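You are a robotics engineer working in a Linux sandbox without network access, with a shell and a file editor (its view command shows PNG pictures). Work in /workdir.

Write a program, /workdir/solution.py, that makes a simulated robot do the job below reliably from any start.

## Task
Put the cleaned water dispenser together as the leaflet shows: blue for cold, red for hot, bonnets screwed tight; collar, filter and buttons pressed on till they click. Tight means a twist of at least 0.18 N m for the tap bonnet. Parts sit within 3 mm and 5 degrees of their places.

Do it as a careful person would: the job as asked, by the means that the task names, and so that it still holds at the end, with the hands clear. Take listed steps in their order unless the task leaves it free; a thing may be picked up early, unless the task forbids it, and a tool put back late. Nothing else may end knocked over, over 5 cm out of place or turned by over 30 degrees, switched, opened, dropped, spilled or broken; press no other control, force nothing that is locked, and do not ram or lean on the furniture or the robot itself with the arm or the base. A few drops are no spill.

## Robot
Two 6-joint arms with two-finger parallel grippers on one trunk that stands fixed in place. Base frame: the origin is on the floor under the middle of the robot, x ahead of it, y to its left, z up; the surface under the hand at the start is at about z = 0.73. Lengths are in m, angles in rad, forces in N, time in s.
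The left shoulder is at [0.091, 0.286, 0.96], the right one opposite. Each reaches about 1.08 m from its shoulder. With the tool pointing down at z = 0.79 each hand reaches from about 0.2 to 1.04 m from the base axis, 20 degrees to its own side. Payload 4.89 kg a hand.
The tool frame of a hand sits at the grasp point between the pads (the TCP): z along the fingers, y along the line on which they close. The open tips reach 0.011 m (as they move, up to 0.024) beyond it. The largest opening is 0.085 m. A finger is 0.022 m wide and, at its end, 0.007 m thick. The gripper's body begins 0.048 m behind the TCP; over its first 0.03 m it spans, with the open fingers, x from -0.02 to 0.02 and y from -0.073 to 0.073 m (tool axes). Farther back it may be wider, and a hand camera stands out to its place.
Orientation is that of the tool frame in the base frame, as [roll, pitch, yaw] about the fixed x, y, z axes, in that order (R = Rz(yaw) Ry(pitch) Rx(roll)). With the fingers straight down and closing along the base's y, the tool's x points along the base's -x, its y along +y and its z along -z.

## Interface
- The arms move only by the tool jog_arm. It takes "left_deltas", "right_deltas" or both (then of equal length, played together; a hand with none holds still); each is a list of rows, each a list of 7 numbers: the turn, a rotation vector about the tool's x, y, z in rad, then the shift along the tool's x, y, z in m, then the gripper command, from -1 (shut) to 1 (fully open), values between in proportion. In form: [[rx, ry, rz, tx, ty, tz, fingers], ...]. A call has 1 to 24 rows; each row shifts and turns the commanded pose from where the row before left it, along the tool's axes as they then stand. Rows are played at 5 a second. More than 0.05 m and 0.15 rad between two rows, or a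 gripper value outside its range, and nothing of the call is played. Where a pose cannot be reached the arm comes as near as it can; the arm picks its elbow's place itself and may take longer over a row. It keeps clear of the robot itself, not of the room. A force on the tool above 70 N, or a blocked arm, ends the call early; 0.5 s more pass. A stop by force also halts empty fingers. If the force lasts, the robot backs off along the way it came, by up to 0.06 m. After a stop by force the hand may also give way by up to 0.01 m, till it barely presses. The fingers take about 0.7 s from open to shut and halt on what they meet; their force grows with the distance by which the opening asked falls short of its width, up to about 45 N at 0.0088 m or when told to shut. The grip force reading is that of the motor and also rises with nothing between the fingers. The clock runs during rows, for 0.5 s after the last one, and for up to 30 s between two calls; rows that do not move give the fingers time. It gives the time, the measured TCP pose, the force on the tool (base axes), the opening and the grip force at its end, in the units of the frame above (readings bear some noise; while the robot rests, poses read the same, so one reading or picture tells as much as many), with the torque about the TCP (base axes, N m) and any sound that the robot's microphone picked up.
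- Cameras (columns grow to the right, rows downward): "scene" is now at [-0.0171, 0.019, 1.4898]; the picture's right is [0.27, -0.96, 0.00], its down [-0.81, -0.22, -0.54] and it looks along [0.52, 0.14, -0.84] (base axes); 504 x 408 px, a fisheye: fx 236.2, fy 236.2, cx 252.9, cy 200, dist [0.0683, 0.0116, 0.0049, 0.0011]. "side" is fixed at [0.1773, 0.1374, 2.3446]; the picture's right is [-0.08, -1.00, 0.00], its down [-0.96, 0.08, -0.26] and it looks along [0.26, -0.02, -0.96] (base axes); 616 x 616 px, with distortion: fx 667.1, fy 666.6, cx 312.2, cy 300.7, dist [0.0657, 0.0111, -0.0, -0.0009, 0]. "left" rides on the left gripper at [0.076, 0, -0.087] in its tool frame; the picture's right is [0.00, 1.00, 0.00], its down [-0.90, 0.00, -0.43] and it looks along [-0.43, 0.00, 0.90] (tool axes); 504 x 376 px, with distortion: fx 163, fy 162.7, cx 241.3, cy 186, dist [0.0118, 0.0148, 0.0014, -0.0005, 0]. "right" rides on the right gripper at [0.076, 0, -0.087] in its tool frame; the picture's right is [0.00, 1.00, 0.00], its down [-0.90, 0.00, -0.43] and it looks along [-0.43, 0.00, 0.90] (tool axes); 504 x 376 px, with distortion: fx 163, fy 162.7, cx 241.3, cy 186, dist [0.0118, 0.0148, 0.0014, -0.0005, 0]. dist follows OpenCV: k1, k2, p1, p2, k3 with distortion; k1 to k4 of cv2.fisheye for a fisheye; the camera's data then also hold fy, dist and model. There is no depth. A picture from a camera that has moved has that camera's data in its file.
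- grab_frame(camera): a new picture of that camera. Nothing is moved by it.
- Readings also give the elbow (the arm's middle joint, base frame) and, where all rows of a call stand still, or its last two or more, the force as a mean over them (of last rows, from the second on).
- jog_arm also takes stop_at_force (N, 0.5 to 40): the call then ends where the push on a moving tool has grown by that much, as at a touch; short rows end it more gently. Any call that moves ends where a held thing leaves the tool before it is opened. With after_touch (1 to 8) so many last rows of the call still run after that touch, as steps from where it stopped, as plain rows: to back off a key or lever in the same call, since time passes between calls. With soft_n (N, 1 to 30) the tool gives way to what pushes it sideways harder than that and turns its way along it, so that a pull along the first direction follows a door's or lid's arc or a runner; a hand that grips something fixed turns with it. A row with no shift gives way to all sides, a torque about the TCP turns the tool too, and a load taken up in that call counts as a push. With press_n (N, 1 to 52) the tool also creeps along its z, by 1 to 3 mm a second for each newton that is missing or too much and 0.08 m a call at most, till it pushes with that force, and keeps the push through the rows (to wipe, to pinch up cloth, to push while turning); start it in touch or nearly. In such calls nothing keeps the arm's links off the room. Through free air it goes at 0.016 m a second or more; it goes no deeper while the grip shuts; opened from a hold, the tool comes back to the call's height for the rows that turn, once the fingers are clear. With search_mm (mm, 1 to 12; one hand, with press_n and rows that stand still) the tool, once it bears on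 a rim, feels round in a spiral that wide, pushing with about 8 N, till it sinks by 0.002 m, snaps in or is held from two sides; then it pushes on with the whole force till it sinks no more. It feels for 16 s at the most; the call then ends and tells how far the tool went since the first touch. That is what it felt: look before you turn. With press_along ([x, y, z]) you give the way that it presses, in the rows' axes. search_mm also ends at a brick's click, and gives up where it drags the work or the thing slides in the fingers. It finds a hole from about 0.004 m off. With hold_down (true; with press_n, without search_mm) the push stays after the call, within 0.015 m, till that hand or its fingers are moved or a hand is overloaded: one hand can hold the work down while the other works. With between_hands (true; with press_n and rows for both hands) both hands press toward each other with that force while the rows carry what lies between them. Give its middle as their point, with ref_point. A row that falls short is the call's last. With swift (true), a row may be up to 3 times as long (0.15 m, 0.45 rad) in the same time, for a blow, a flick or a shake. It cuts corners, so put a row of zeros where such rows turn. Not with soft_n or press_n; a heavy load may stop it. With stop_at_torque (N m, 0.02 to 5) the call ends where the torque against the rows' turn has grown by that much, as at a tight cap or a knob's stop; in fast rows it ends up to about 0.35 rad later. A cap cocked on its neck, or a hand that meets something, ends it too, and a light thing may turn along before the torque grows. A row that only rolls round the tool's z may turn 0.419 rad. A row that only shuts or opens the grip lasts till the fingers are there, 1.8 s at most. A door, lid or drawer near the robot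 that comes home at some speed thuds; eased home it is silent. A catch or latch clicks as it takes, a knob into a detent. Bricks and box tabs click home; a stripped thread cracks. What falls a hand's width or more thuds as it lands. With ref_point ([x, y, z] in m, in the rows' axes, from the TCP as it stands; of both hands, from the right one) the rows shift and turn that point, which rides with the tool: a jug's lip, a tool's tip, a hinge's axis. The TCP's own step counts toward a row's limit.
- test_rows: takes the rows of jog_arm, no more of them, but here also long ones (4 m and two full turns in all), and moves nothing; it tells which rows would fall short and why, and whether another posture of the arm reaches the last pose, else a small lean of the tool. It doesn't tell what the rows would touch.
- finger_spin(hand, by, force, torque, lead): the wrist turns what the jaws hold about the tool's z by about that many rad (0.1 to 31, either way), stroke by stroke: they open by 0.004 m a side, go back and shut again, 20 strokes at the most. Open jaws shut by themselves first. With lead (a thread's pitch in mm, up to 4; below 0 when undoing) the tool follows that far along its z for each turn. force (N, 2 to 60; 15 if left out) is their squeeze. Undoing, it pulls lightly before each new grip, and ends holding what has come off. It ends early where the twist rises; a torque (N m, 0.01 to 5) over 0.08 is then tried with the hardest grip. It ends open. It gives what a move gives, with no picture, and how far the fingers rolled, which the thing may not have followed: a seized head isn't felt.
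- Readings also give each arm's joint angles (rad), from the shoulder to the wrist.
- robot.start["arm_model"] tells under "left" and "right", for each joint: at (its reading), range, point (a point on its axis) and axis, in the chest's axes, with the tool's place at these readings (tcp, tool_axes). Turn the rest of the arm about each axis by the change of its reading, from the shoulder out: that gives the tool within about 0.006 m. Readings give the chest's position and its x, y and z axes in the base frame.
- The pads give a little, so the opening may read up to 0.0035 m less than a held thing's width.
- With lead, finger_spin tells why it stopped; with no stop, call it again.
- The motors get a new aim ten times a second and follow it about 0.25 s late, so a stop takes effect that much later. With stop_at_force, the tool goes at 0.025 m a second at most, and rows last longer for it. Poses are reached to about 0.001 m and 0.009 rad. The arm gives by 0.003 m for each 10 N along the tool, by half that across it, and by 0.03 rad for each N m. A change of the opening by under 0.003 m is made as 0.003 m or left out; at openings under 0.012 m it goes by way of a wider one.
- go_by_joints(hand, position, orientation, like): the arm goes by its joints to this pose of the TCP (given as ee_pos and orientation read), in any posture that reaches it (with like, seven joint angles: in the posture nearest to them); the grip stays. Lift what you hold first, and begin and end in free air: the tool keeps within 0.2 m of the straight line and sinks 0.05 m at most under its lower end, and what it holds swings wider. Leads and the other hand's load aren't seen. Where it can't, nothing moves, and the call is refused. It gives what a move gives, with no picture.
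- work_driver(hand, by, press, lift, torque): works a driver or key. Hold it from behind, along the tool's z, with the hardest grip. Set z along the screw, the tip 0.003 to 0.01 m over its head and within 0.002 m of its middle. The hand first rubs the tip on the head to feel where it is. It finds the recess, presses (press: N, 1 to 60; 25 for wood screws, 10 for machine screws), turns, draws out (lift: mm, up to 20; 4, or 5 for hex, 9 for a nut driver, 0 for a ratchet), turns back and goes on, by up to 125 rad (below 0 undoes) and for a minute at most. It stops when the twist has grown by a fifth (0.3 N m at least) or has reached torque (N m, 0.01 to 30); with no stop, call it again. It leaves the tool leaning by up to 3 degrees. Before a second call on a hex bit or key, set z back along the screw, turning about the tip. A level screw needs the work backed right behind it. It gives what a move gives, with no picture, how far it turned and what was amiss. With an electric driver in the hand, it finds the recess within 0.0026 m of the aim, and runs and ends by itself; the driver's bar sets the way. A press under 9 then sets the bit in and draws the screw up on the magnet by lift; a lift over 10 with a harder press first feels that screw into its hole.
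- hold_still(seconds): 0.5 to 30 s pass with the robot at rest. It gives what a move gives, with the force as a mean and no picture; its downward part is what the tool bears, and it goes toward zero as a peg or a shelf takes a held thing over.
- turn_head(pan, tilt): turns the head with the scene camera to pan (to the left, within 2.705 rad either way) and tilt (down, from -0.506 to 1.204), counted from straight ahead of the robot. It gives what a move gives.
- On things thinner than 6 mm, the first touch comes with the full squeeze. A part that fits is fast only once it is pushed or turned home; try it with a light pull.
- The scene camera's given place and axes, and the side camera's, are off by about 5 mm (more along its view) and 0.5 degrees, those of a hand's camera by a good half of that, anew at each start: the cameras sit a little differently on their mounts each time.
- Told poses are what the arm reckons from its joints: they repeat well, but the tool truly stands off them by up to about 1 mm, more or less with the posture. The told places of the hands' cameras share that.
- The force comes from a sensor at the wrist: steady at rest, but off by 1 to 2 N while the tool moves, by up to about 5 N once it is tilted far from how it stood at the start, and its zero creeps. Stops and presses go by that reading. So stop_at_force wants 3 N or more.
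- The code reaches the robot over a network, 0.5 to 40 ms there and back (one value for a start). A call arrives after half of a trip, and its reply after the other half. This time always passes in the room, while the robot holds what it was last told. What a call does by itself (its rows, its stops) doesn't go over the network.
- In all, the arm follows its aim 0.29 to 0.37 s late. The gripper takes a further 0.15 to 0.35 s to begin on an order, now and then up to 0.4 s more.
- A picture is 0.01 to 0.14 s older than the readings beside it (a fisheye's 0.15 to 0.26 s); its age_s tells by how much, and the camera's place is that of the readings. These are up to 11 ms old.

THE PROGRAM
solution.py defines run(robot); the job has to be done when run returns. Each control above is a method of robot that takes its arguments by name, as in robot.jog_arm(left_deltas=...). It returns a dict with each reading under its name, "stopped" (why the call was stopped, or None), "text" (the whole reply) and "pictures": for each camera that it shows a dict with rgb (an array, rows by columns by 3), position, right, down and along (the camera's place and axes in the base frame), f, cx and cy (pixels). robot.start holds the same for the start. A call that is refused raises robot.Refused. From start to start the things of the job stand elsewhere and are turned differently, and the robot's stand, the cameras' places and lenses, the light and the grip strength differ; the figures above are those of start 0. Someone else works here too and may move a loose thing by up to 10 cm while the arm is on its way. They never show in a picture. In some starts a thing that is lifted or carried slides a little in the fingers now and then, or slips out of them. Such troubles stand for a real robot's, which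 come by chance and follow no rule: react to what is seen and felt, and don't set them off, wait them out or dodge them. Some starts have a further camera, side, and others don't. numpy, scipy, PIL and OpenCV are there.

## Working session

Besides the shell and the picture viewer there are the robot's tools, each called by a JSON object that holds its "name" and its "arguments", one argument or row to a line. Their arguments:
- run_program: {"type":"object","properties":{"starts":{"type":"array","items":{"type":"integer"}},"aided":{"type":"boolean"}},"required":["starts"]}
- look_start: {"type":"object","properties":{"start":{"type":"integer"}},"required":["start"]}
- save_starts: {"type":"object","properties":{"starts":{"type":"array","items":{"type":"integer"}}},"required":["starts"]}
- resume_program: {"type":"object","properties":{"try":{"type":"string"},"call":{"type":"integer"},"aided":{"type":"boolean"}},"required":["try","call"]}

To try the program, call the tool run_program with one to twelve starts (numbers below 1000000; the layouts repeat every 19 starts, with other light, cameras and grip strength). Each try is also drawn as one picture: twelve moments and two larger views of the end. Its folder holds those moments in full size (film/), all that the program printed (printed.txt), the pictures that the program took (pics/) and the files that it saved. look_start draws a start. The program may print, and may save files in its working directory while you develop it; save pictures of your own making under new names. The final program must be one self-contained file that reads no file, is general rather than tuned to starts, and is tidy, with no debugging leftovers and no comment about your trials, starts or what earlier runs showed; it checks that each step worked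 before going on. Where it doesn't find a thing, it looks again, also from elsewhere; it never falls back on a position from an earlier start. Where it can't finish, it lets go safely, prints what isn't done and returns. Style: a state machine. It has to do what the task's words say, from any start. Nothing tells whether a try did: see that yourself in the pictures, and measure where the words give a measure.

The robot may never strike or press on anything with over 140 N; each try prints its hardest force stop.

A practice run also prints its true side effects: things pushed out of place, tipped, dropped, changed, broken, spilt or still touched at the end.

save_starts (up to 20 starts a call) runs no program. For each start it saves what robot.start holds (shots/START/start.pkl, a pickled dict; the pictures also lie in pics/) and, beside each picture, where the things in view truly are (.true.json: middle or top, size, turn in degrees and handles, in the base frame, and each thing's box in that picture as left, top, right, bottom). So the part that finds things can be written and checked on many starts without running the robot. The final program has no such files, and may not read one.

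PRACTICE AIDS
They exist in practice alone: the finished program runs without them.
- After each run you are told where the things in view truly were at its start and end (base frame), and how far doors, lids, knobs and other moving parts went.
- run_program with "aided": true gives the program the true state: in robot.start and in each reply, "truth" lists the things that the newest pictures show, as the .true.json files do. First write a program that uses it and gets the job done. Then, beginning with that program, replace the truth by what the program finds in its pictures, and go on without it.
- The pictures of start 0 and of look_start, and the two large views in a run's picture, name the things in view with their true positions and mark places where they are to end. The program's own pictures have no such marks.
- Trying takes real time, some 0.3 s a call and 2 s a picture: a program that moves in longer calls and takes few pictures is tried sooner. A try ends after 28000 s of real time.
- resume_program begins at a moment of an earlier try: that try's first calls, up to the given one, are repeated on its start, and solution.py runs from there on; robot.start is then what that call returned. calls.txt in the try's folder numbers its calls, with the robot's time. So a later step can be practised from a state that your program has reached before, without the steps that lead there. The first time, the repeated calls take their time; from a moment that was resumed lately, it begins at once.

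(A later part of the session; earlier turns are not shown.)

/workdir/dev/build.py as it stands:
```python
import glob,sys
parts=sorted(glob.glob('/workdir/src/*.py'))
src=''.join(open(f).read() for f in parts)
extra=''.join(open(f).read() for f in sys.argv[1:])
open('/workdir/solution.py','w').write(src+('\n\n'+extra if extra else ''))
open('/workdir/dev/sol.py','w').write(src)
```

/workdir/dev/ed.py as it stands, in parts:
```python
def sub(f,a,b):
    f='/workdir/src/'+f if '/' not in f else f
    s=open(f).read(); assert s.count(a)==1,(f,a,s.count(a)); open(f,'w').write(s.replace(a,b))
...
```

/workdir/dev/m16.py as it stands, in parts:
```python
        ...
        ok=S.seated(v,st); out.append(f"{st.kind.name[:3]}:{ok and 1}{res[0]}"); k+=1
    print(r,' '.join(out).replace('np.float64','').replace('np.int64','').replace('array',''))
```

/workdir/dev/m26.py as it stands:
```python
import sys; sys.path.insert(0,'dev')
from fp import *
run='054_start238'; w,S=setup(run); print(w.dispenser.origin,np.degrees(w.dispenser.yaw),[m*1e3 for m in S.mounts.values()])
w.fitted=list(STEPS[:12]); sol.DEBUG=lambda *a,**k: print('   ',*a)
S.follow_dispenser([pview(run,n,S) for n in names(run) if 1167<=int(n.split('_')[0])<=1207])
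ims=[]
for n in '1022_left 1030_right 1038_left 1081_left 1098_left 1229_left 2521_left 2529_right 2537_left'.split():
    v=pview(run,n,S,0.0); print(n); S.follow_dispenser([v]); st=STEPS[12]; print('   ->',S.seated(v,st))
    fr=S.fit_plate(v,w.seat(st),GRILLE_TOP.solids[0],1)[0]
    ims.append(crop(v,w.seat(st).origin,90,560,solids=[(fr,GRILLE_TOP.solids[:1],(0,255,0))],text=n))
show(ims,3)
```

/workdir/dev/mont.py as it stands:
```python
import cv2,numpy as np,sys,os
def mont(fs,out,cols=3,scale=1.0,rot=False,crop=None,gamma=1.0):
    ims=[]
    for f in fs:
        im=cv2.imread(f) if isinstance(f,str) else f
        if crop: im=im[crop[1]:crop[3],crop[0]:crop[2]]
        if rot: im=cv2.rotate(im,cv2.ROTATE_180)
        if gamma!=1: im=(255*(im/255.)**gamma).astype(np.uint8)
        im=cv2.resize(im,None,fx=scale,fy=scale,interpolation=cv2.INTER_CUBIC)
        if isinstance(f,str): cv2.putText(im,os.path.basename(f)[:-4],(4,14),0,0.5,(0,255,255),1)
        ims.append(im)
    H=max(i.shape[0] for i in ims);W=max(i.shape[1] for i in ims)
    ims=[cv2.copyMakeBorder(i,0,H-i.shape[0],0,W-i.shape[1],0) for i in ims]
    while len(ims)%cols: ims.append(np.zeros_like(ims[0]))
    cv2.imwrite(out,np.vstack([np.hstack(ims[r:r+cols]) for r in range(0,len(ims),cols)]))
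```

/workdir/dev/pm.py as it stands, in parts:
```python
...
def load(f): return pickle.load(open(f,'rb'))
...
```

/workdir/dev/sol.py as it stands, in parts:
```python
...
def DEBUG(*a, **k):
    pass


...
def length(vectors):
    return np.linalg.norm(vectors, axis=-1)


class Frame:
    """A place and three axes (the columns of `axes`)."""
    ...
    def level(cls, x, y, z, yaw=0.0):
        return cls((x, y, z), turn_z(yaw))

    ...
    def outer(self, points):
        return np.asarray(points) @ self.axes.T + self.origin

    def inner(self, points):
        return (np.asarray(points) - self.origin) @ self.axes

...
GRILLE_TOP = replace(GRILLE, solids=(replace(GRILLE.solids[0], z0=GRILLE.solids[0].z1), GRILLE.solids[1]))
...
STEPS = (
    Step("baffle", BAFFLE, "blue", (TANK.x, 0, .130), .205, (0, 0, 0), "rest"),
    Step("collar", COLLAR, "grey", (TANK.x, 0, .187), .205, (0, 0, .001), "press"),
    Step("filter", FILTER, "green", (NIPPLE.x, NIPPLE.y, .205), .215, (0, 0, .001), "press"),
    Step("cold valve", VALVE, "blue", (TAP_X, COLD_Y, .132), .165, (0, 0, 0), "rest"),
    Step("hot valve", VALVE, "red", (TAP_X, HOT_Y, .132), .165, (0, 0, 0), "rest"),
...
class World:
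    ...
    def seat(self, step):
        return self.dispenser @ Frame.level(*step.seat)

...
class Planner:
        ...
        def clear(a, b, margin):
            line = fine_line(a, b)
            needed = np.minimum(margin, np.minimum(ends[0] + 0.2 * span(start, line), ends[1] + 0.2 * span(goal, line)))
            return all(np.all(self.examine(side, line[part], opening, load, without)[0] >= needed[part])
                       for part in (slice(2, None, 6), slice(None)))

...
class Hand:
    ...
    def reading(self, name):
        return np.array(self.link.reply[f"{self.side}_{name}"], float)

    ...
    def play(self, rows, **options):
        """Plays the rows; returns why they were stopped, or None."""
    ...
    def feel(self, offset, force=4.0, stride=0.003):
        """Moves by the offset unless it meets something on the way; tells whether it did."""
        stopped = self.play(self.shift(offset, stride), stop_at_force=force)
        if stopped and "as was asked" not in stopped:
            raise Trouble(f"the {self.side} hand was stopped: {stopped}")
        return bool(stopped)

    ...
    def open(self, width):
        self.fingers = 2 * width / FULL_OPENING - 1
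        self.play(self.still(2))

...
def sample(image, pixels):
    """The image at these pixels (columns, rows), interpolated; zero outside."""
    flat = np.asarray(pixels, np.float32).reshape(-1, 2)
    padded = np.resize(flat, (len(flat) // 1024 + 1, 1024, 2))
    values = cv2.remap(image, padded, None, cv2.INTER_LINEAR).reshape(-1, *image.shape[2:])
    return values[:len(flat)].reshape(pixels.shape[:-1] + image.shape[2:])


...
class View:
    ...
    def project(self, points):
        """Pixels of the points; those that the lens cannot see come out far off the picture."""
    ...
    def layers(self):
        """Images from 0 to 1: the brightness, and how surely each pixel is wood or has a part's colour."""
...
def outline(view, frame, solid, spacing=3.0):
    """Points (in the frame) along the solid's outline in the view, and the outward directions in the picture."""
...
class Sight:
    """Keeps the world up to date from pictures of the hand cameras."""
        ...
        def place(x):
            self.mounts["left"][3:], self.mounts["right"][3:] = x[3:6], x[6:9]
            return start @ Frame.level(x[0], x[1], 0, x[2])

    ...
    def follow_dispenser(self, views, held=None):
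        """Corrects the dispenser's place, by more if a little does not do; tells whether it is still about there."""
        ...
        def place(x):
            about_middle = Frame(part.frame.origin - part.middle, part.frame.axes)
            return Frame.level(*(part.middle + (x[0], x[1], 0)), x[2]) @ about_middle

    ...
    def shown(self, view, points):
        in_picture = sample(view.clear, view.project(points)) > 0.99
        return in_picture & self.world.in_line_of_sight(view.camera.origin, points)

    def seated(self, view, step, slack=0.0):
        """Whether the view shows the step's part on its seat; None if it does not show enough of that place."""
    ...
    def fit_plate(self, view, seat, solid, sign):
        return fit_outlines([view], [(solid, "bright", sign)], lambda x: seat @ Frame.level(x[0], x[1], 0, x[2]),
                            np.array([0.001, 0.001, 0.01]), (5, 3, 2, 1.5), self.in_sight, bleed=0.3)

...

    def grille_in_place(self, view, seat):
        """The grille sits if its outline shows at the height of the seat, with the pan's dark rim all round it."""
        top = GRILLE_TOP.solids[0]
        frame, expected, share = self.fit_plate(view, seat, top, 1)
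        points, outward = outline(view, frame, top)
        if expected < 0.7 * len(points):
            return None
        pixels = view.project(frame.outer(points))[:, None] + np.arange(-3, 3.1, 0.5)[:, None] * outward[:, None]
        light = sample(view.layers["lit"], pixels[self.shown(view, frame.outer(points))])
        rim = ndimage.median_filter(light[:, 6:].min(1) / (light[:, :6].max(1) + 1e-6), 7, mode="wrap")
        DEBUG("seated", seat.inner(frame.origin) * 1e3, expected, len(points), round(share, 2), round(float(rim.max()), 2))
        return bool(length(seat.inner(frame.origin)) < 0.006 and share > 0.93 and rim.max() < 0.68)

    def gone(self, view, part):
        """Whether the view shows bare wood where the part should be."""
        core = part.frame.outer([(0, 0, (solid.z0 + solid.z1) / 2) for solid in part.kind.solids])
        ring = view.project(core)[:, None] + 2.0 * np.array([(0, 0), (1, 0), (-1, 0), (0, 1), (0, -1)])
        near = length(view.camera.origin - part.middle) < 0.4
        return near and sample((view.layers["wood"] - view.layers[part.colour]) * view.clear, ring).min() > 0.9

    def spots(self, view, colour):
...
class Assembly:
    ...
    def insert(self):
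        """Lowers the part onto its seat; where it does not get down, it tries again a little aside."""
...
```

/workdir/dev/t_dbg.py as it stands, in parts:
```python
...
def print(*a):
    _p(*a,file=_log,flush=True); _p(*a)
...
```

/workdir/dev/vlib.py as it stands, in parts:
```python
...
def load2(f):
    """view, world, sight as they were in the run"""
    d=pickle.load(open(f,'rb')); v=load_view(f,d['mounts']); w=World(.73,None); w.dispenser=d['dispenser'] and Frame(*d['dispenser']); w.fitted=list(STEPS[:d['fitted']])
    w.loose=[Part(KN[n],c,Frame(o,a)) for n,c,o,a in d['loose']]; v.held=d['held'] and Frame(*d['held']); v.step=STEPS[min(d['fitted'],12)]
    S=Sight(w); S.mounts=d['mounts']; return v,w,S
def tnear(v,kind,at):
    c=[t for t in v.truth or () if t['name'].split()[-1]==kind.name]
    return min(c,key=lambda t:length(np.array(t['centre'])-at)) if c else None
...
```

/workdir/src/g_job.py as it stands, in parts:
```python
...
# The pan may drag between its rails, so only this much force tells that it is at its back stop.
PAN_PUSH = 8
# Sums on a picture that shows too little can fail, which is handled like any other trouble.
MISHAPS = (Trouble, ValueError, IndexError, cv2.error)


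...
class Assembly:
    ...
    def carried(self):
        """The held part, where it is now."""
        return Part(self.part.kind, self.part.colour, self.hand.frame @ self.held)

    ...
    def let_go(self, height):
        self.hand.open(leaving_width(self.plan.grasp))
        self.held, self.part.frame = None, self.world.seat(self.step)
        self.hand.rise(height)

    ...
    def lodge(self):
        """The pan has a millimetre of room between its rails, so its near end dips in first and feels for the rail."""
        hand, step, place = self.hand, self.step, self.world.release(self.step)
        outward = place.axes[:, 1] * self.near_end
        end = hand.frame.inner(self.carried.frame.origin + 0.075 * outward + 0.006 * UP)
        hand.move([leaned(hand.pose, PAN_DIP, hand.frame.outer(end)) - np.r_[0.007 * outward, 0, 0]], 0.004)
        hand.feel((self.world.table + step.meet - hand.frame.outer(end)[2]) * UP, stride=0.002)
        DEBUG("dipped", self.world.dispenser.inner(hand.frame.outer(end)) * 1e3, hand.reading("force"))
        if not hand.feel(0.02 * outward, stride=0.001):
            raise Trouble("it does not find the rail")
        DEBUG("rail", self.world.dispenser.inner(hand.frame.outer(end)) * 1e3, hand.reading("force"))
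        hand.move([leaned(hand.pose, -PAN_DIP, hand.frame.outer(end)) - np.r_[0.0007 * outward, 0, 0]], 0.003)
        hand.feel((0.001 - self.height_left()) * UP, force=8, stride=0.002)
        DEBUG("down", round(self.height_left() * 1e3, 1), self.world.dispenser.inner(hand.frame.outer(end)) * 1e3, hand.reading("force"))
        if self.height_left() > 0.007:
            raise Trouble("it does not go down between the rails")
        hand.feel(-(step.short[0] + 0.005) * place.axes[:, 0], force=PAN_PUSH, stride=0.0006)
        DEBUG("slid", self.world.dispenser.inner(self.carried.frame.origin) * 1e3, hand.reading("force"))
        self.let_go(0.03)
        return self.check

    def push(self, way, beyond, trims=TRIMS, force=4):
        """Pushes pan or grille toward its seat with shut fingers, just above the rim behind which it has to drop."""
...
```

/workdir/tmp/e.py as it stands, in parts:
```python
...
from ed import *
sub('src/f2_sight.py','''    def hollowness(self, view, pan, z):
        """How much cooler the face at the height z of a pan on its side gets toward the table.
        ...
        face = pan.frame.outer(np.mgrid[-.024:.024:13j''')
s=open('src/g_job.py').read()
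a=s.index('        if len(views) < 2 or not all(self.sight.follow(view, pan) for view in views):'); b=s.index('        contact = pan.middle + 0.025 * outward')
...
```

```bash
cd /workdir; cp dev/sol.py dev/sol_old.py; python - <<'EOF'
s=open('src/f2_sight.py').read()
a=s.index('    def grille_in_place'); b=s.index('    def gone(')
s=s[:a]+'''    def grille_in_place(self, view, seat):
        """The grille sits if its outline shows at the height of the seat, with the pan's dark rim all round it.

        A slot can be mistaken for the grille's end, so the outline is fitted from three places along it.
        """
        top = GRILLE_TOP.solids[0]
        for aside in (0.0, -0.004, 0.004):
            frame, expected, share = self.fit_plate(view, seat @ Frame.level(0, aside, 0), top, 1)
            points, outward = outline(view, frame, top)
            if expected < 0.7 * len(points):
                return None
            pixels = view.project(frame.outer(points))[:, None] + np.arange(-3, 3.1, 0.5)[:, None] * outward[:, None]
            light = sample(view.layers["lit"], pixels[self.shown(view, frame.outer(points))])
            rim = ndimage.median_filter(light[:, 6:].min(1) / (light[:, :6].max(1) + 1e-6), 7, mode="wrap")
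            DEBUG("seated", seat.inner(frame.origin) * 1e3, expected, len(points), round(share, 2), round(float(rim.max()), 2))
            if length(seat.inner(frame.origin)) < 0.008 and share > 0.93 and rim.max() < 0.68:
                return True
        return False

'''+s[b:]
open('src/f2_sight.py','w').write(s)
EOF
python dev/build.py >/dev/null; cp bak/final_v5.py solution.py; python dev/m26.py | grep -v dispenser | tr '\n' ' ' | sed 's/\(True\|False\|None\)/\1\n/g'
ls runs/*/*_check_grille.pkl | wc -l; ls runs/*/*_check_grille.pkl | cut -d/ -f2 | cut -c1-3 | uniq -c
cat > dev/m28.py <<'EOF'
import sys; sys.path.insert(0,'dev')
from vlib import *
import sol, sol_old
out=[]
sol.DEBUG=lambda *a,**k: out.append(a) if a[0]=='seated' else None
for f in sorted(glob.glob('runs/*/*_check_grille.pkl')):
    try: v,w,S=load2(f)
    except Exception as e: print(f,'skip',type(e).__name__); continue
    st=STEPS[12]; w.fitted=list(STEPS[1:12]); w.loose=[]
    S.follow_dispenser([v]); old=sol_old.Sight.grille_in_place(S,v,w.seat(st)); out.clear(); new=S.seated(v,st)
    t=tnear(v,st.kind,w.seat(st).origin)
    print(f'{f[5:-17]:18s}',old,new,'<<<' if old!=new else '',[(round(o[1][1],1),float(o[4]),o[5]) for o in out],'| T',t and (w.seat(st).inner(t['centre'])*1e3).round(1),t and t['tilt'])
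EOF
python dev/m28.py | sed 's/np.float64//g' > tmp/m28.txt; grep -c "True True" tmp/m28.txt; grep -v "True True" tmp/m28.txt | cut -c1-170
```

```text
[ 0.57 -0.05  0.73] -179.93266114126155 [array([-2.04,  0.99,  0.55, -9.06,  1.08,  7.69]), array([-1.44, -0.57,  7.43, -1.66,  1.6 ,  0.64])] 1022_left     seated [-0.31 -1.24  0.  ] 109 109 0.94 0.92     seated [-0.3  -1.99  0.  ] 109 109 0.94 0.91     seated [-0.36  6.43  0.  ] 109 109 1.0 0.37    -> True
 1030_right    -> None
 1038_left     seated [-1.01 -1.71  0.  ] 110 110 0.95 0.96     seated [-0.99 -2.23  0.  ] 110 110 0.95 0.96     seated [-1.04  6.21  0.  ] 109 109 1.0 0.42    -> True
 1081_left     seated [-0.28 -1.48  0.  ] 109 109 0.94 0.97     seated [-0.29 -2.2   0.  ] 109 109 0.94 0.96     seated [-0.36  6.45  0.  ] 109 109 1.0 0.41    -> True
 1098_left     seated [-0.78 -1.78  0.  ] 109 109 0.94 0.92     seated [-0.76 -2.2   0.  ] 109 109 0.94 0.92     seated [-0.82  6.21  0.  ] 109 109 1.0 0.42    -> True
 1229_left     seated [-0.09 -1.78  0.  ] 110 110 0.94 0.92     seated [-0.09 -2.11  0.  ] 110 110 0.94 0.91     seated [-0.14  6.47  0.  ] 110 110 1.0 0.4    -> True
 2521_left     seated [-0.19 -1.57  0.  ] 110 110 0.94 1.0     seated [-0.18 -2.03  0.  ] 110 110 0.94 0.98     seated [-0.24  6.51  0.  ] 110 110 1.0 0.4    -> True
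 2529_right    -> None
 2537_left     seated [-0.76 -1.99  0.  ] 109 109 0.94 0.97     seated [-0.74 -2.5   0.  ] 109 109 0.94 0.95     seated [-0.82  5.98  0.  ] 109 109 1.0 0.41    -> True
 51
     13 048
     34 051
      4 053
30
048_start215/034   False False  [((0.4), 0.73, 0.84), ((-6.1), 0.25, 1.07), ((3.5), 0.12, 0.95)] | T [-1.7 -0.4 16. ] 11
048_start215/035   False False  [((0.3), 0.7, 0.9), ((-3.8), 0.39, 1.03), ((3.6), 0.43, 0.83)] | T [-1.7 -0.4 16. ] 11
048_start217/035   False False  [((-0.7), 0.71, 0.88), ((-4.3), 0.81, 0.76), ((3.7), 0.87, 0.97)] | T [-1.4 -0.6 16. ] 11
048_start217/036   False False  [((-1.3), 0.79, 1.04), ((-4.1), 0.82, 0.79), ((3.8), 0.89, 0.92)] | T [-1.4 -0.6 16. ] 11
048_start218/034   False False  [((-0.5), 0.82, 0.97), ((-3.9), 0.81, 0.85), ((4.0), 0.77, 0.94)] | T [-1.1 -1.1 16. ] 11
048_start218/035   False False  [((-0.8), 0.81, 0.99), ((-3.9), 0.79, 0.86), ((4.8), 0.84, 0.93)] | T [-1.1 -1.1 16. ] 11
051_start223/085   None None  [] | T [-2.4 -0.5 11. ] 0
051_start223/091   None None  [] | T [-2.4 -0.5 11. ] 0
051_start223/097   None None  [] | T [-2.4 -0.5 11. ] 0
051_start223/116   None None  [] | T [-2.4 -0.7 11. ] 0
051_start223/122   None None  [] | T [-2.4 -0.7 11. ] 0
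051_start223/128   None None  [] | T [-2.4 -0.7 11. ] 0
051_start223/147   None None  [] | T [-2.4 -0.5 11. ] 0
051_start223/153   None None  [] | T [-2.4 -0.5 11. ] 0
051_start223/159   None None  [] | T [-2.4 -0.5 11. ] 0
051_start223/178   None None  [] | T [-2.3 -0.5 11. ] 0
051_start223/184   None None  [] | T [-2.3 -0.5 11. ] 0
051_start223/190   None None  [] | T [-2.3 -0.5 11. ] 0
051_start223/209   None None  [] | T [-2.4 -0.7 11. ] 0
051_start234/086   False False  [((-0.8), 0.8, 1.08), ((-4.2), 0.77, 1.08), ((3.4), 0.82, 1.13)] | T [-1.4 -0.7 16. ] 11
051_start234/087   False False  [((0.0), 0.78, 0.91), ((-5.0), 0.73, 1.14), ((3.1), 0.76, 1.03)] | T [-1.4 -0.7 16. ] 11
```

```bash
cd /workdir; rm dev/sol_old.py; for d in runs/048_* runs/051_* runs/053_*; do echo "== $d"; grep -E "nudged|grille-pan|DONE" $d/log.txt | tail -9 | cut -c1-150; done | head -120
```

```text
== runs/048_start211
   DONE [ 0. -0.  0.] tilt 0 []
      grille-pan [14.  2.  9.] tilt 0 yaw 1.0 pan-seat [-0.  0.] believed [0.3 0.4]
   nudged (0, np.float64(-1.0), 0) 0.003 right False [-80. -35.] 0.0 4.3
      grille-pan [11.  1.  6.] tilt 14 yaw 0.0 pan-seat [-0.  0.] believed [0.3 0.4]
   nudged (0, np.float64(1.0), 0) 0.0 left False [ 70. -35.] 0.0 0.4
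      grille-pan [11.  1.  6.] tilt 14 yaw 0.0 pan-seat [-0.  0.] believed [0.3 0.4]
   nudged (1, 0, 0) 0.004 right False [-50. -45.] 0.0 5.6
      grille-pan [1. 1. 0.] tilt 0 yaw 0.0 pan-seat [-0.  0.] believed [0.3 0.4]
   DONE [ 1.  -1.  -0.5] tilt 0 []
== runs/048_start213
== runs/048_start214
   DONE [0. 0. 0.] tilt 0 []
      grille-pan [14.  2.  9.] tilt 0 yaw 0.0 pan-seat [0. 0.] believed [ 0.4 -0.2]
   nudged (0, np.float64(1.0), 0) 0.003 left False [-110.  -40.] 0.0 4.2
      grille-pan [12. -1.  6.] tilt 14 yaw 0.0 pan-seat [0. 0.] believed [ 0.4 -0.2]
   nudged (0, np.float64(-1.0), 0) 0.0 right False [100. -35.] 0.0 -0.2
      grille-pan [12. -1.  6.] tilt 14 yaw 0.0 pan-seat [0. 0.] believed [ 0.4 -0.2]
   nudged (1, 0, 0) 0.004 left False [80. 65.] 0.0 2.9
      grille-pan [0. 0. 0.] tilt 0 yaw 0.0 pan-seat [0. 0.] believed [ 0.4 -0.2]
   DONE [ 0.   0.  -0.5] tilt 0 []
== runs/048_start215
      grille-pan [-0. -1.  5.] tilt 11 yaw 0.0 pan-seat [-1.  1.] believed [0.7 0.4]
   DONE [-1.  -0.   4.5] tilt 11 []
   nudged (0, np.float64(1.0), 0) 0.005 left False [ 70. -35.] 0.0 3.7
      grille-pan [-0. -2.  5.] tilt 11 yaw 0.0 pan-seat [-1.  1.] believed [0.7 0.4]
   nudged (0, np.float64(-1.0), 0) 0.002 right False [-40. -35.] 0.0 2.7
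      grille-pan [-1. -1.  0.] tilt 0 yaw 0.0 pan-seat [-1.  1.] believed [0.7 0.4]
   nudged (1, 0, 0) 0.006 right False [-40. -45.] 0.0 4.2
      grille-pan [-1. -1.  0.] tilt 0 yaw 0.0 pan-seat [-1.  1.] believed [0.7 0.4]
   DONE [-2.  -0.  -0.5] tilt 0 []
== runs/048_start216
   DONE [-1.  1.  0.] tilt 0 []
      grille-pan [15.  2.  9.] tilt 0 yaw 0.0 pan-seat [-1.  1.] believed [0.7 0.3]
   nudged (0, np.float64(1.0), 0) 0.003 left False [ 70. -35.] 0.0 2.3
      grille-pan [12. -0.  6.] tilt 14 yaw 0.0 pan-seat [-1.  1.] believed [0.7 0.3]
   nudged (0, np.float64(-1.0), 0) 0.0 right False [-30. -35.] 0.0 0.5
      grille-pan [12. -0.  6.] tilt 14 yaw 0.0 pan-seat [-1.  1.] believed [0.7 0.3]
   nudged (1, 0, 0) 0.004 left False [ 30. -40.] 0.0 5.0
      grille-pan [-1.  0.  0.] tilt 0 yaw 0.0 pan-seat [-1.  1.] believed [0.7 0.3]
   DONE [-2.   1.  -0.5] tilt 0 []
== runs/048_start217
      grille-pan [ 0. -1.  5.] tilt 11 yaw 0.0 pan-seat [-1.  1.] believed [ 0.4 -0.6]
   DONE [-1.  -0.   4.5] tilt 11 []
   nudged (0, np.float64(-1.0), 0) 0.005 right False [-80. -40.] 0.0 4.5
      grille-pan [ 0. -2.  5.] tilt 11 yaw 0.0 pan-seat [-1.  1.] believed [ 0.4 -0.6]
   nudged (0, np.float64(1.0), 0) 0.002 left False [ 40. -35.] 0.0 1.7
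      grille-pan [ 0. -2.  5.] tilt 11 yaw 0.0 pan-seat [-1.  1.] believed [ 0.4 -0.6]
   nudged (1, 0, 0) 0.006 left False [ 40. -45.] 0.0 3.8
      grille-pan [ 1. -2.  0.] tilt 0 yaw 0.0 pan-seat [-1.  1.] believed [ 0.4 -0.6]
   DONE [ 0.   1.  -0.5] tilt 0 []
== runs/048_start218
      grille-pan [ 0. -0.  5.] tilt 11 yaw 0.0 pan-seat [-1.  1.] believed [ 0.1 -0.1]
   DONE [-1.  -1.   4.5] tilt 11 []
   nudged (0, np.float64(-1.0), 0) 0.005 right False [-80. -40.] 0.0 4.0
      grille-pan [-1. -1.  0.] tilt 0 yaw 0.0 pan-seat [-1.  1.] believed [ 0.1 -0.1]
   nudged (0, np.float64(1.0), 0) 0.002 left False [ 40. -35.] 0.0 2.2
      grille-pan [-1. -1.  0.] tilt 0 yaw 0.0 pan-seat [-1.  1.] believed [ 0.1 -0.1]
   nudged (1, 0, 0) 0.006 left False [ 40. -45.] 0.0 3.0
      grille-pan [-1. -1.  0.] tilt 0 yaw 0.0 pan-seat [-1.  1.] believed [ 0.1 -0.1]
   DONE [-2.  -0.  -0.5] tilt 0 []
== runs/048_start219
   DONE [-1. -1.  0.] tilt 0 []
      grille-pan [16.  2.  9.] tilt 0 yaw 0.0 pan-seat [-1.  1.] believed [ 0.7 -1. ]
   nudged (0, np.float64(-1.0), 0) 0.003 right False [-80. -40.] 0.0 2.7
      grille-pan [13.  0.  6.] tilt 15 yaw 0.0 pan-seat [-1.  1.] believed [ 0.7 -1. ]
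   nudged (0, np.float64(1.0), 0) 0.0 left False [ 70. -35.] 0.0 -0.8
      grille-pan [13.  0.  6.] tilt 15 yaw 0.0 pan-seat [-1.  1.] believed [ 0.7 -1. ]
   nudged (1, 0, 0) 0.004 right False [-30. -45.] 0.0 3.8
      grille-pan [1. 0. 0.] tilt 0 yaw 0.0 pan-seat [-1.  1.] believed [ 0.7 -1. ]
   DONE [ 0.  -1.  -0.5] tilt 0 []
== runs/051_start223
   DONE [-2.  -1.  -0.5] tilt 0 []
   DONE [-2.  -1.  -0.5] tilt 0 []
   nudged (0, np.float64(1.0), 0) 0.005 left False [ 30. -35.] 0.0 5.3
      grille-pan [-1.  0.  0.] tilt 0 yaw 0.0 pan-seat [-1. -1.] believed [ 0.4 -0.3]
   nudged (0, np.float64(-1.0), 0) 0.002 right False [-80. -40.] 0.0 2.1
      grille-pan [-1.  0.  0.] tilt 0 yaw 0.0 pan-seat [-1. -1.] believed [ 0.4 -0.3]
   nudged (1, 0, 0) 0.006 left False [ 30. -45.] 0.0 5.9
      grille-pan [-1.  0.  0.] tilt 0 yaw 0.0 pan-seat [-1. -1.] believed [ 0.4 -0.3]
   DONE [-2.  -1.  -0.5] tilt 0 []
== runs/051_start224
   DONE [-1.  1.  0.] tilt 0 []
      grille-pan [14.  4.  9.] tilt 0 yaw 0.0 pan-seat [-1. -1.] believed [-0.3  0.6]
   nudged (0, np.float64(-1.0), 0) 0.003 right False [-80. -40.] 0.0 2.5
      grille-pan [11.  2.  6.] tilt 14 yaw 0.0 pan-seat [-1. -1.] believed [-0.3  0.6]
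   nudged (0, np.float64(1.0), 0) 0.0 left False [ 40. -35.] 0.0 -0.4
      grille-pan [11.  2.  6.] tilt 14 yaw 0.0 pan-seat [-1. -1.] believed [-0.3  0.6]
   nudged (1, 0, 0) 0.004 right False [-30. -40.] 0.0 4.8
      grille-pan [1. 2. 0.] tilt 0 yaw 0.0 pan-seat [-1. -1.] believed [-0.3  0.6]
   DONE [ 0.  -1.  -0.5] tilt 0 []
== runs/051_start225
   DONE [-1. -0.  0.] tilt 0 []
      grille-pan [16.  2.  9.] tilt 0 yaw 0.0 pan-seat [-1.  0.] believed [0.6 0.7]
   nudged (0, np.float64(-1.0), 0) 0.003 right False [-60. -35.] 0.0 3.4
      grille-pan [12.  1.  6.] tilt 14 yaw 0.0 pan-seat [-1.  0.] believed [0.6 0.7]
   nudged (0, np.float64(1.0), 0) 0.0 left False [ 70. -35.] 0.0 -0.2
      grille-pan [12.  1.  6.] tilt 14 yaw 0.0 pan-seat [-1.  0.] believed [0.6 0.7]
   nudged (1, 0, 0) 0.004 left False [ 30. -40.] 0.0 5.0
      grille-pan [1. 1. 0.] tilt 0 yaw 0.0 pan-seat [-1.  0.] believed [0.6 0.7]
   DONE [ 0.  -1.  -0.5] tilt 0 []
== runs/051_start231
   DONE [-1.  1.  0.] tilt 0 []
      grille-pan [16.  3.  9.] tilt 0 yaw 0.0 pan-seat [-1.  1.] believed [ 0.6 -0.5]
   nudged (0, np.float64(1.0), 0) 0.003 left False [-100.  -40.] 0.0 3.4
      grille-pan [13.  0.  6.] tilt 15 yaw 0.0 pan-seat [-1.  1.] believed [ 0.6 -0.5]
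   nudged (0, np.float64(-1.0), 0) 0.0 right False [ 80. -40.] 0.0 -0.7
      grille-pan [13.  0.  6.] tilt 15 yaw 0.0 pan-seat [-1.  1.] believed [ 0.6 -0.5]
   nudged (1, 0, 0) 0.004 left False [90. 60.] 0.0 4.1
      grille-pan [0. 0. 0.] tilt 0 yaw 0.0 pan-seat [-1.  1.] believed [ 0.6 -0.5]
   DONE [-1.   1.  -0.5] tilt 0 []
== runs/051_start233
   DONE [0. 0. 0.] tilt 0 []
      grille-pan [14.  4.  9.] tilt 0 yaw 2.0 pan-seat [0. 0.] believed [-0.2  0.6]
   nudged (0, np.float64(1.0), 0) 0.003 left False [-100.  -40.] 0.0 2.5
      grille-pan [10.  0.  6.] tilt 13 yaw 1.0 pan-seat [0. 0.] believed [-0.2  0.6]
   nudged (0, np.float64(-1.0), 0) 0.0 right False [110. -35.] 0.0 0.7
      grille-pan [10.  0.  6.] tilt 13 yaw 1.0 pan-seat [0. 0.] believed [-0.2  0.6]
   nudged (1, 0, 0) 0.004 left False [-90. -45.] 0.0 3.5
      grille-pan [0. 0. 0.] tilt 0 yaw 1.0 pan-seat [0. 0.] believed [-0.2  0.6]
```

```bash
cd /workdir; python - <<'EOF'
import json,glob
f=sorted(glob.glob('shots/*/pics/*scene.true.json')+glob.glob('start0/pics/*scene.true.json'))
print(len(f)); d=json.load(open(f[-1]))
for t in (d if isinstance(d,list) else d.get('things',d)): 
    if any(k in str(t) for k in ('drip','dispenser')): print(t)
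EOF
ls start0/pics
```

```text
33
{'name': 'drip pan', 'centre': [0.413, 0.329, 0.742], 'size': [0.15, 0.058, 0.024], 'yaw': -80.0, 'tilt': 0, 'foot_top_z': [0.73, 0.754], 'box': [197, 184, 238, 205]}
{'name': 'drip grille', 'centre': [0.418, -0.162, 0.741], 'size': [0.141, 0.05, 0.023], 'yaw': -90.0, 'tilt': 0, 'foot_top_z': [0.73, 0.753], 'box': [323, 220, 362, 245]}
{'name': 'desk water dispenser', 'centre': [0.57, 0.1, 0.837], 'size': [0.19, 0.28, 0.215], 'yaw': -90.0, 'tilt': 0, 'foot_top_z': [0.73, 0.945], 'box': [255, 116, 326, 216]}
000_left.json
000_left.png
000_right.json
000_right.png
000_scene.json
000_scene.png
000_side.json
000_side.png
```

```bash
cd /workdir; for d in runs/048_* runs/051_* runs/053_*; do echo "$d $(grep -E '^   (rail|down|slid)' $d/log.txt | head -3 | tr '\n' ' ' | tr -s ' ') $(grep -m1 -o 'pan-seat.*' $d/log.txt)"; done | cut -c6-230; cat dev/t_plates.py; grep -h "ended at" -m1 runs/048_start211/printed.txt; tail -1 runs/048_start211/calls.txt
```

```text
048_start211  rail [153.7 77.7 19.8] [ 0.2 1.8 -1.9] down 1.5 [153.6 77.1 11.9] [ 0.5 1. -1.5] slid [143.8 1.4 5. ] [-0.6 0.7 -1.6]  pan-seat [-0.  0.] believed [0.3 0.4]
048_start213  rail [153.3 74.1 20.2] [-2.2 -1.3 -0.1] down 10.3 [153.5 74. 20.1] [-1.1 1. 0.8]  
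048_start214  rail [153.2 -76.3 19.9] [-0.3 1.5 -0.8] down 0.2 [152.6 -75.8 10. ] [ 0. -0.2 -0.9] slid [145. -0.4 5. ] [ 0.6 0.1 -1.3]  pan-seat [0. 0.] believed [ 0.4 -0.2]
048_start215  rail [153.5 73.6 18.9] [-0.1 2. 0.7] down 0.7 [154. 73.6 11. ] [-0.2 0.9 0.7] slid [143.5 -1.2 4.5] [-2. 1.2 1.2]  pan-seat [-1.  1.] believed [0.7 0.4]
048_start216  rail [153. 74.6 19.2] [-0.7 -0.6 -0.5] down 1.1 [152.6 74.2 11.1] [-0.4 -1.1 -1.2] slid [142.8 -0.8 5.2] [-1.7 -1.9 -1. ]  pan-seat [-1.  1.] believed [0.7 0.3]
048_start217  rail [153.3 -78.8 19.6] [-2.4 0.1 -0.9] down 1.2 [153. -78.4 11.5] [-2.1 -0.4 -0.1] slid [143.6 -3. 4.8] [-3.4 0.5 -1.3]  pan-seat [-1.  1.] believed [ 0.4 -0.6]
048_start218  rail [153.5 -78.4 20.3] [-0.1 -1.1 2.1] down 0.7 [153.3 -77.7 11. ] [-0.2 -0.2 2.1] slid [143.8 -2.5 4.8] [-1.5 -0.1 1.8]  pan-seat [-1.  1.] believed [ 0.1 -0.1]
048_start219  rail [153. -80.1 19.5] [-0.3 -1.3 3.6] down 0.2 [152.7 -79.5 10.1] [0. 0. 3.4] slid [143.1 -4.6 3.8] [-1. -0.9 3.4]  pan-seat [-1.  1.] believed [ 0.7 -1. ]
051_start223  rail [152.6 76.4 19.2] [-0.5 0. -2. ] down 3.3 [153. 76.1 12.3] [-0.7 -3.5 2.2] slid [143.2 0.8 5.1] [-2. -0.6 -1.2]  pan-seat [-1. -1.] believed [ 0.4 -0.5]
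051_start224  rail [153.2 78.4 18.7] [-0.3 1.6 -2.9] down 1.2 [153.3 77.8 11.2] [-0.3 0.6 -2.5] slid [144.6 2.9 4.6] [-1.6 0.8 -2.2]  pan-seat [-1. -1.] believed [-0.3  0.6]
051_start225  rail [152.8 78.6 20.1] [-0.7 0.8 -0.1] down 0.8 [153.1 77.7 10.3] [-0.8 -0.6 1.5] slid [143.5 3.1 4.6] [-1.9 -0.4 0.7]  pan-seat [-1. -0.] believed [ 0.6 -0.7]
051_start231  rail [152.9 78.5 20.1] [-1.4 -1.9 2.9] down 1.2 [152.8 77.8 10.9] [-0.7 -1.1 2.7] slid [142.5 3. 5.9] [-0.8 -0.6 2.4]  pan-seat [-1.  1.] believed [ 0.6 -0.5]
051_start233  rail [152.8 -77.4 20.2] [-2.7 -0.7 -1.9] down 0.7 [152.6 -76.8 11.4] [-2.4 -1.8 -2.1] slid [144.5 -1.3 5.1] [-1. -1.5 -2.4]  pan-seat [0. 0.] believed [-0.2  0.6]
051_start234  rail [153.3 77.3 19.3] [ 0.9 1.7 -1.1] down 1.3 [153.6 77. 11.3] [0.1 0.4 1.1] slid [143.1 2.2 5. ] [-1.4 -0.2 -0.5]  pan-seat [-1. -1.] believed [ 0.4 -0.3]
053_start223  rail [152.9 76.8 19.5] [-0.5 -1.5 -2.1] down 3.2 [152.7 76.4 12.7] [-0.6 -2.3 1.7] slid [144.2 1. 5.5] [-1.4 -2. -0.9]  pan-seat [-1. -0.] believed [ 0.2 -0.5]
053_start224  rail [153.4 79.1 19.3] [-0.4 1.3 -3. ] down 0.9 [152.5 78.5 10.7] [-0.4 0.8 -2.3] slid [144.6 3.6 4.7] [-1.1 0.9 -2.7]  pan-seat [-1. -1.] believed [-0.6  0.8]
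053_start225  rail [152.8 -76.8 19. ] [-0.7 -1. -0.7] down 0.8 [153.2 -75.8 11. ] [-0.3 -0.7 -0.8] slid [144.1 -0.4 4.5] [-0.9 -0.1 -1. ]  pan-seat [0. 0.] believed [0.7 0.5]
053_start233  rail [153.1 77.7 19. ] [-1.6 -2.3 -3.1] down 1.9 [153.7 76.7 11.7] [-1. -1.7 -2.7] slid [144.1 1.6 5.9] [-0.2 -1.4 -2.9]  pan-seat [-1. -1.] believed [0.2 0.6]

_ALL=STEPS; STEPS=_ALL[11:]+_ALL[:11]
_bodies=World.bodies
World.bodies=lambda self,without=None: _bodies(self,without)+([(s.kind,self.seat(s)) for s in _ALL[1:11]] if self.dispenser and self.loose else [])
_adv=Assembly.advance
def _advance(self):
    nxt=_adv(self)
    return self.finish if len(self.world.fitted)==2 else nxt
_advance.__name__='advance'; Assembly.advance=_advance
MOST_TROUBLES=1
193 413.9 s jog_arm
```

```bash
cd /workdir; python - <<'EOF'
import sys; sys.path.insert(0,'dev')
from ed import *
sub('src/g_job.py','''        self.let_go(0.03)
        return self.check

    def push(''','''        hand.feel(PAN_PLAY * (place.axes[:, 0] - outward))
        DEBUG("eased", self.world.dispenser.inner(self.carried.frame.origin) * 1e3, hand.reading("force"))
        self.let_go(0.03)
        return self.check

    def push(''')
sub('src/g_job.py','''PAN_PUSH = 8
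''','''PAN_PUSH = 8
# From its back stop and from the rail, the pan is eased this far to lie in the middle of its play.
PAN_PLAY = 0.0008
''')
EOF
python - <<'EOF'
import sys; sys.path.insert(0,'dev')
from mont import mont
import glob,os,json
N=sorted((os.path.basename(f)[:-4] for f in glob.glob('runs/054_start239/pics/*.png') if '/000_' not in f),key=lambda n:int(n.split('_')[0]))
print([(n,round(json.load(open(f'runs/054_start239/pics/{n}.json'))['position'][2],2)) for n in N[35:90]])
EOF
rm -rf runs/054_start244/pics; mkdir -p tmp/p238; for n in $(ls runs/054_start238/pics | awk -F_ '$1>1240 && $1<2500'); do rm runs/054_start238/pics/$n; done; rm -rf runs/051_* ; python dev/build.py dev/t_dbg.py dev/t_plates.py; du -sh .
```

```text
[('219_right', 1.05), ('228_left', 0.92), ('231_left', 0.89), ('237_left', 1.07), ('243_left', 1.05), ('248_left', 0.84), ('252_left', 0.81), ('260_left', 1.02), ('267_left', 1.0), ('275_right', 0.92), ('283_right', 0.89), ('295_right', 1.19), ('298_right', 1.21), ('302_right', 1.21), ('305_right', 1.21), ('310_right', 1.21), ('313_right', 1.19), ('318_left', 1.19), ('321_left', 1.21), ('325_left', 1.21), ('328_left', 1.21), ('333_left', 1.21), ('336_left', 1.19), ('344_right', 0.92), ('352_right', 0.89), ('364_right', 1.19), ('367_right', 1.21), ('371_right', 1.21), ('374_right', 1.21), ('377_right', 1.21), ('380_right', 1.19), ('385_left', 1.19), ('389_left', 1.21), ('393_left', 1.21), ('396_left', 1.21), ('400_left', 1.21), ('403_left', 1.19), ('412_right', 0.92), ('415_right', 0.89), ('423_right', 1.1), ('450_right', 1.08), ('455_right', 0.88), ('462_right', 0.85), ('470_right', 1.06), ('539_left', 1.04), ('548_right', 0.88), ('555_right', 0.85), ('561_right', 1.06), ('626_right', 1.04), ('636_left', 0.89), ('640_left', 0.9), ('644_left',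 0.86), ('651_left', 1.07), ('666_left', 1.07), ('672_left', 0.88)]
626M	.
```

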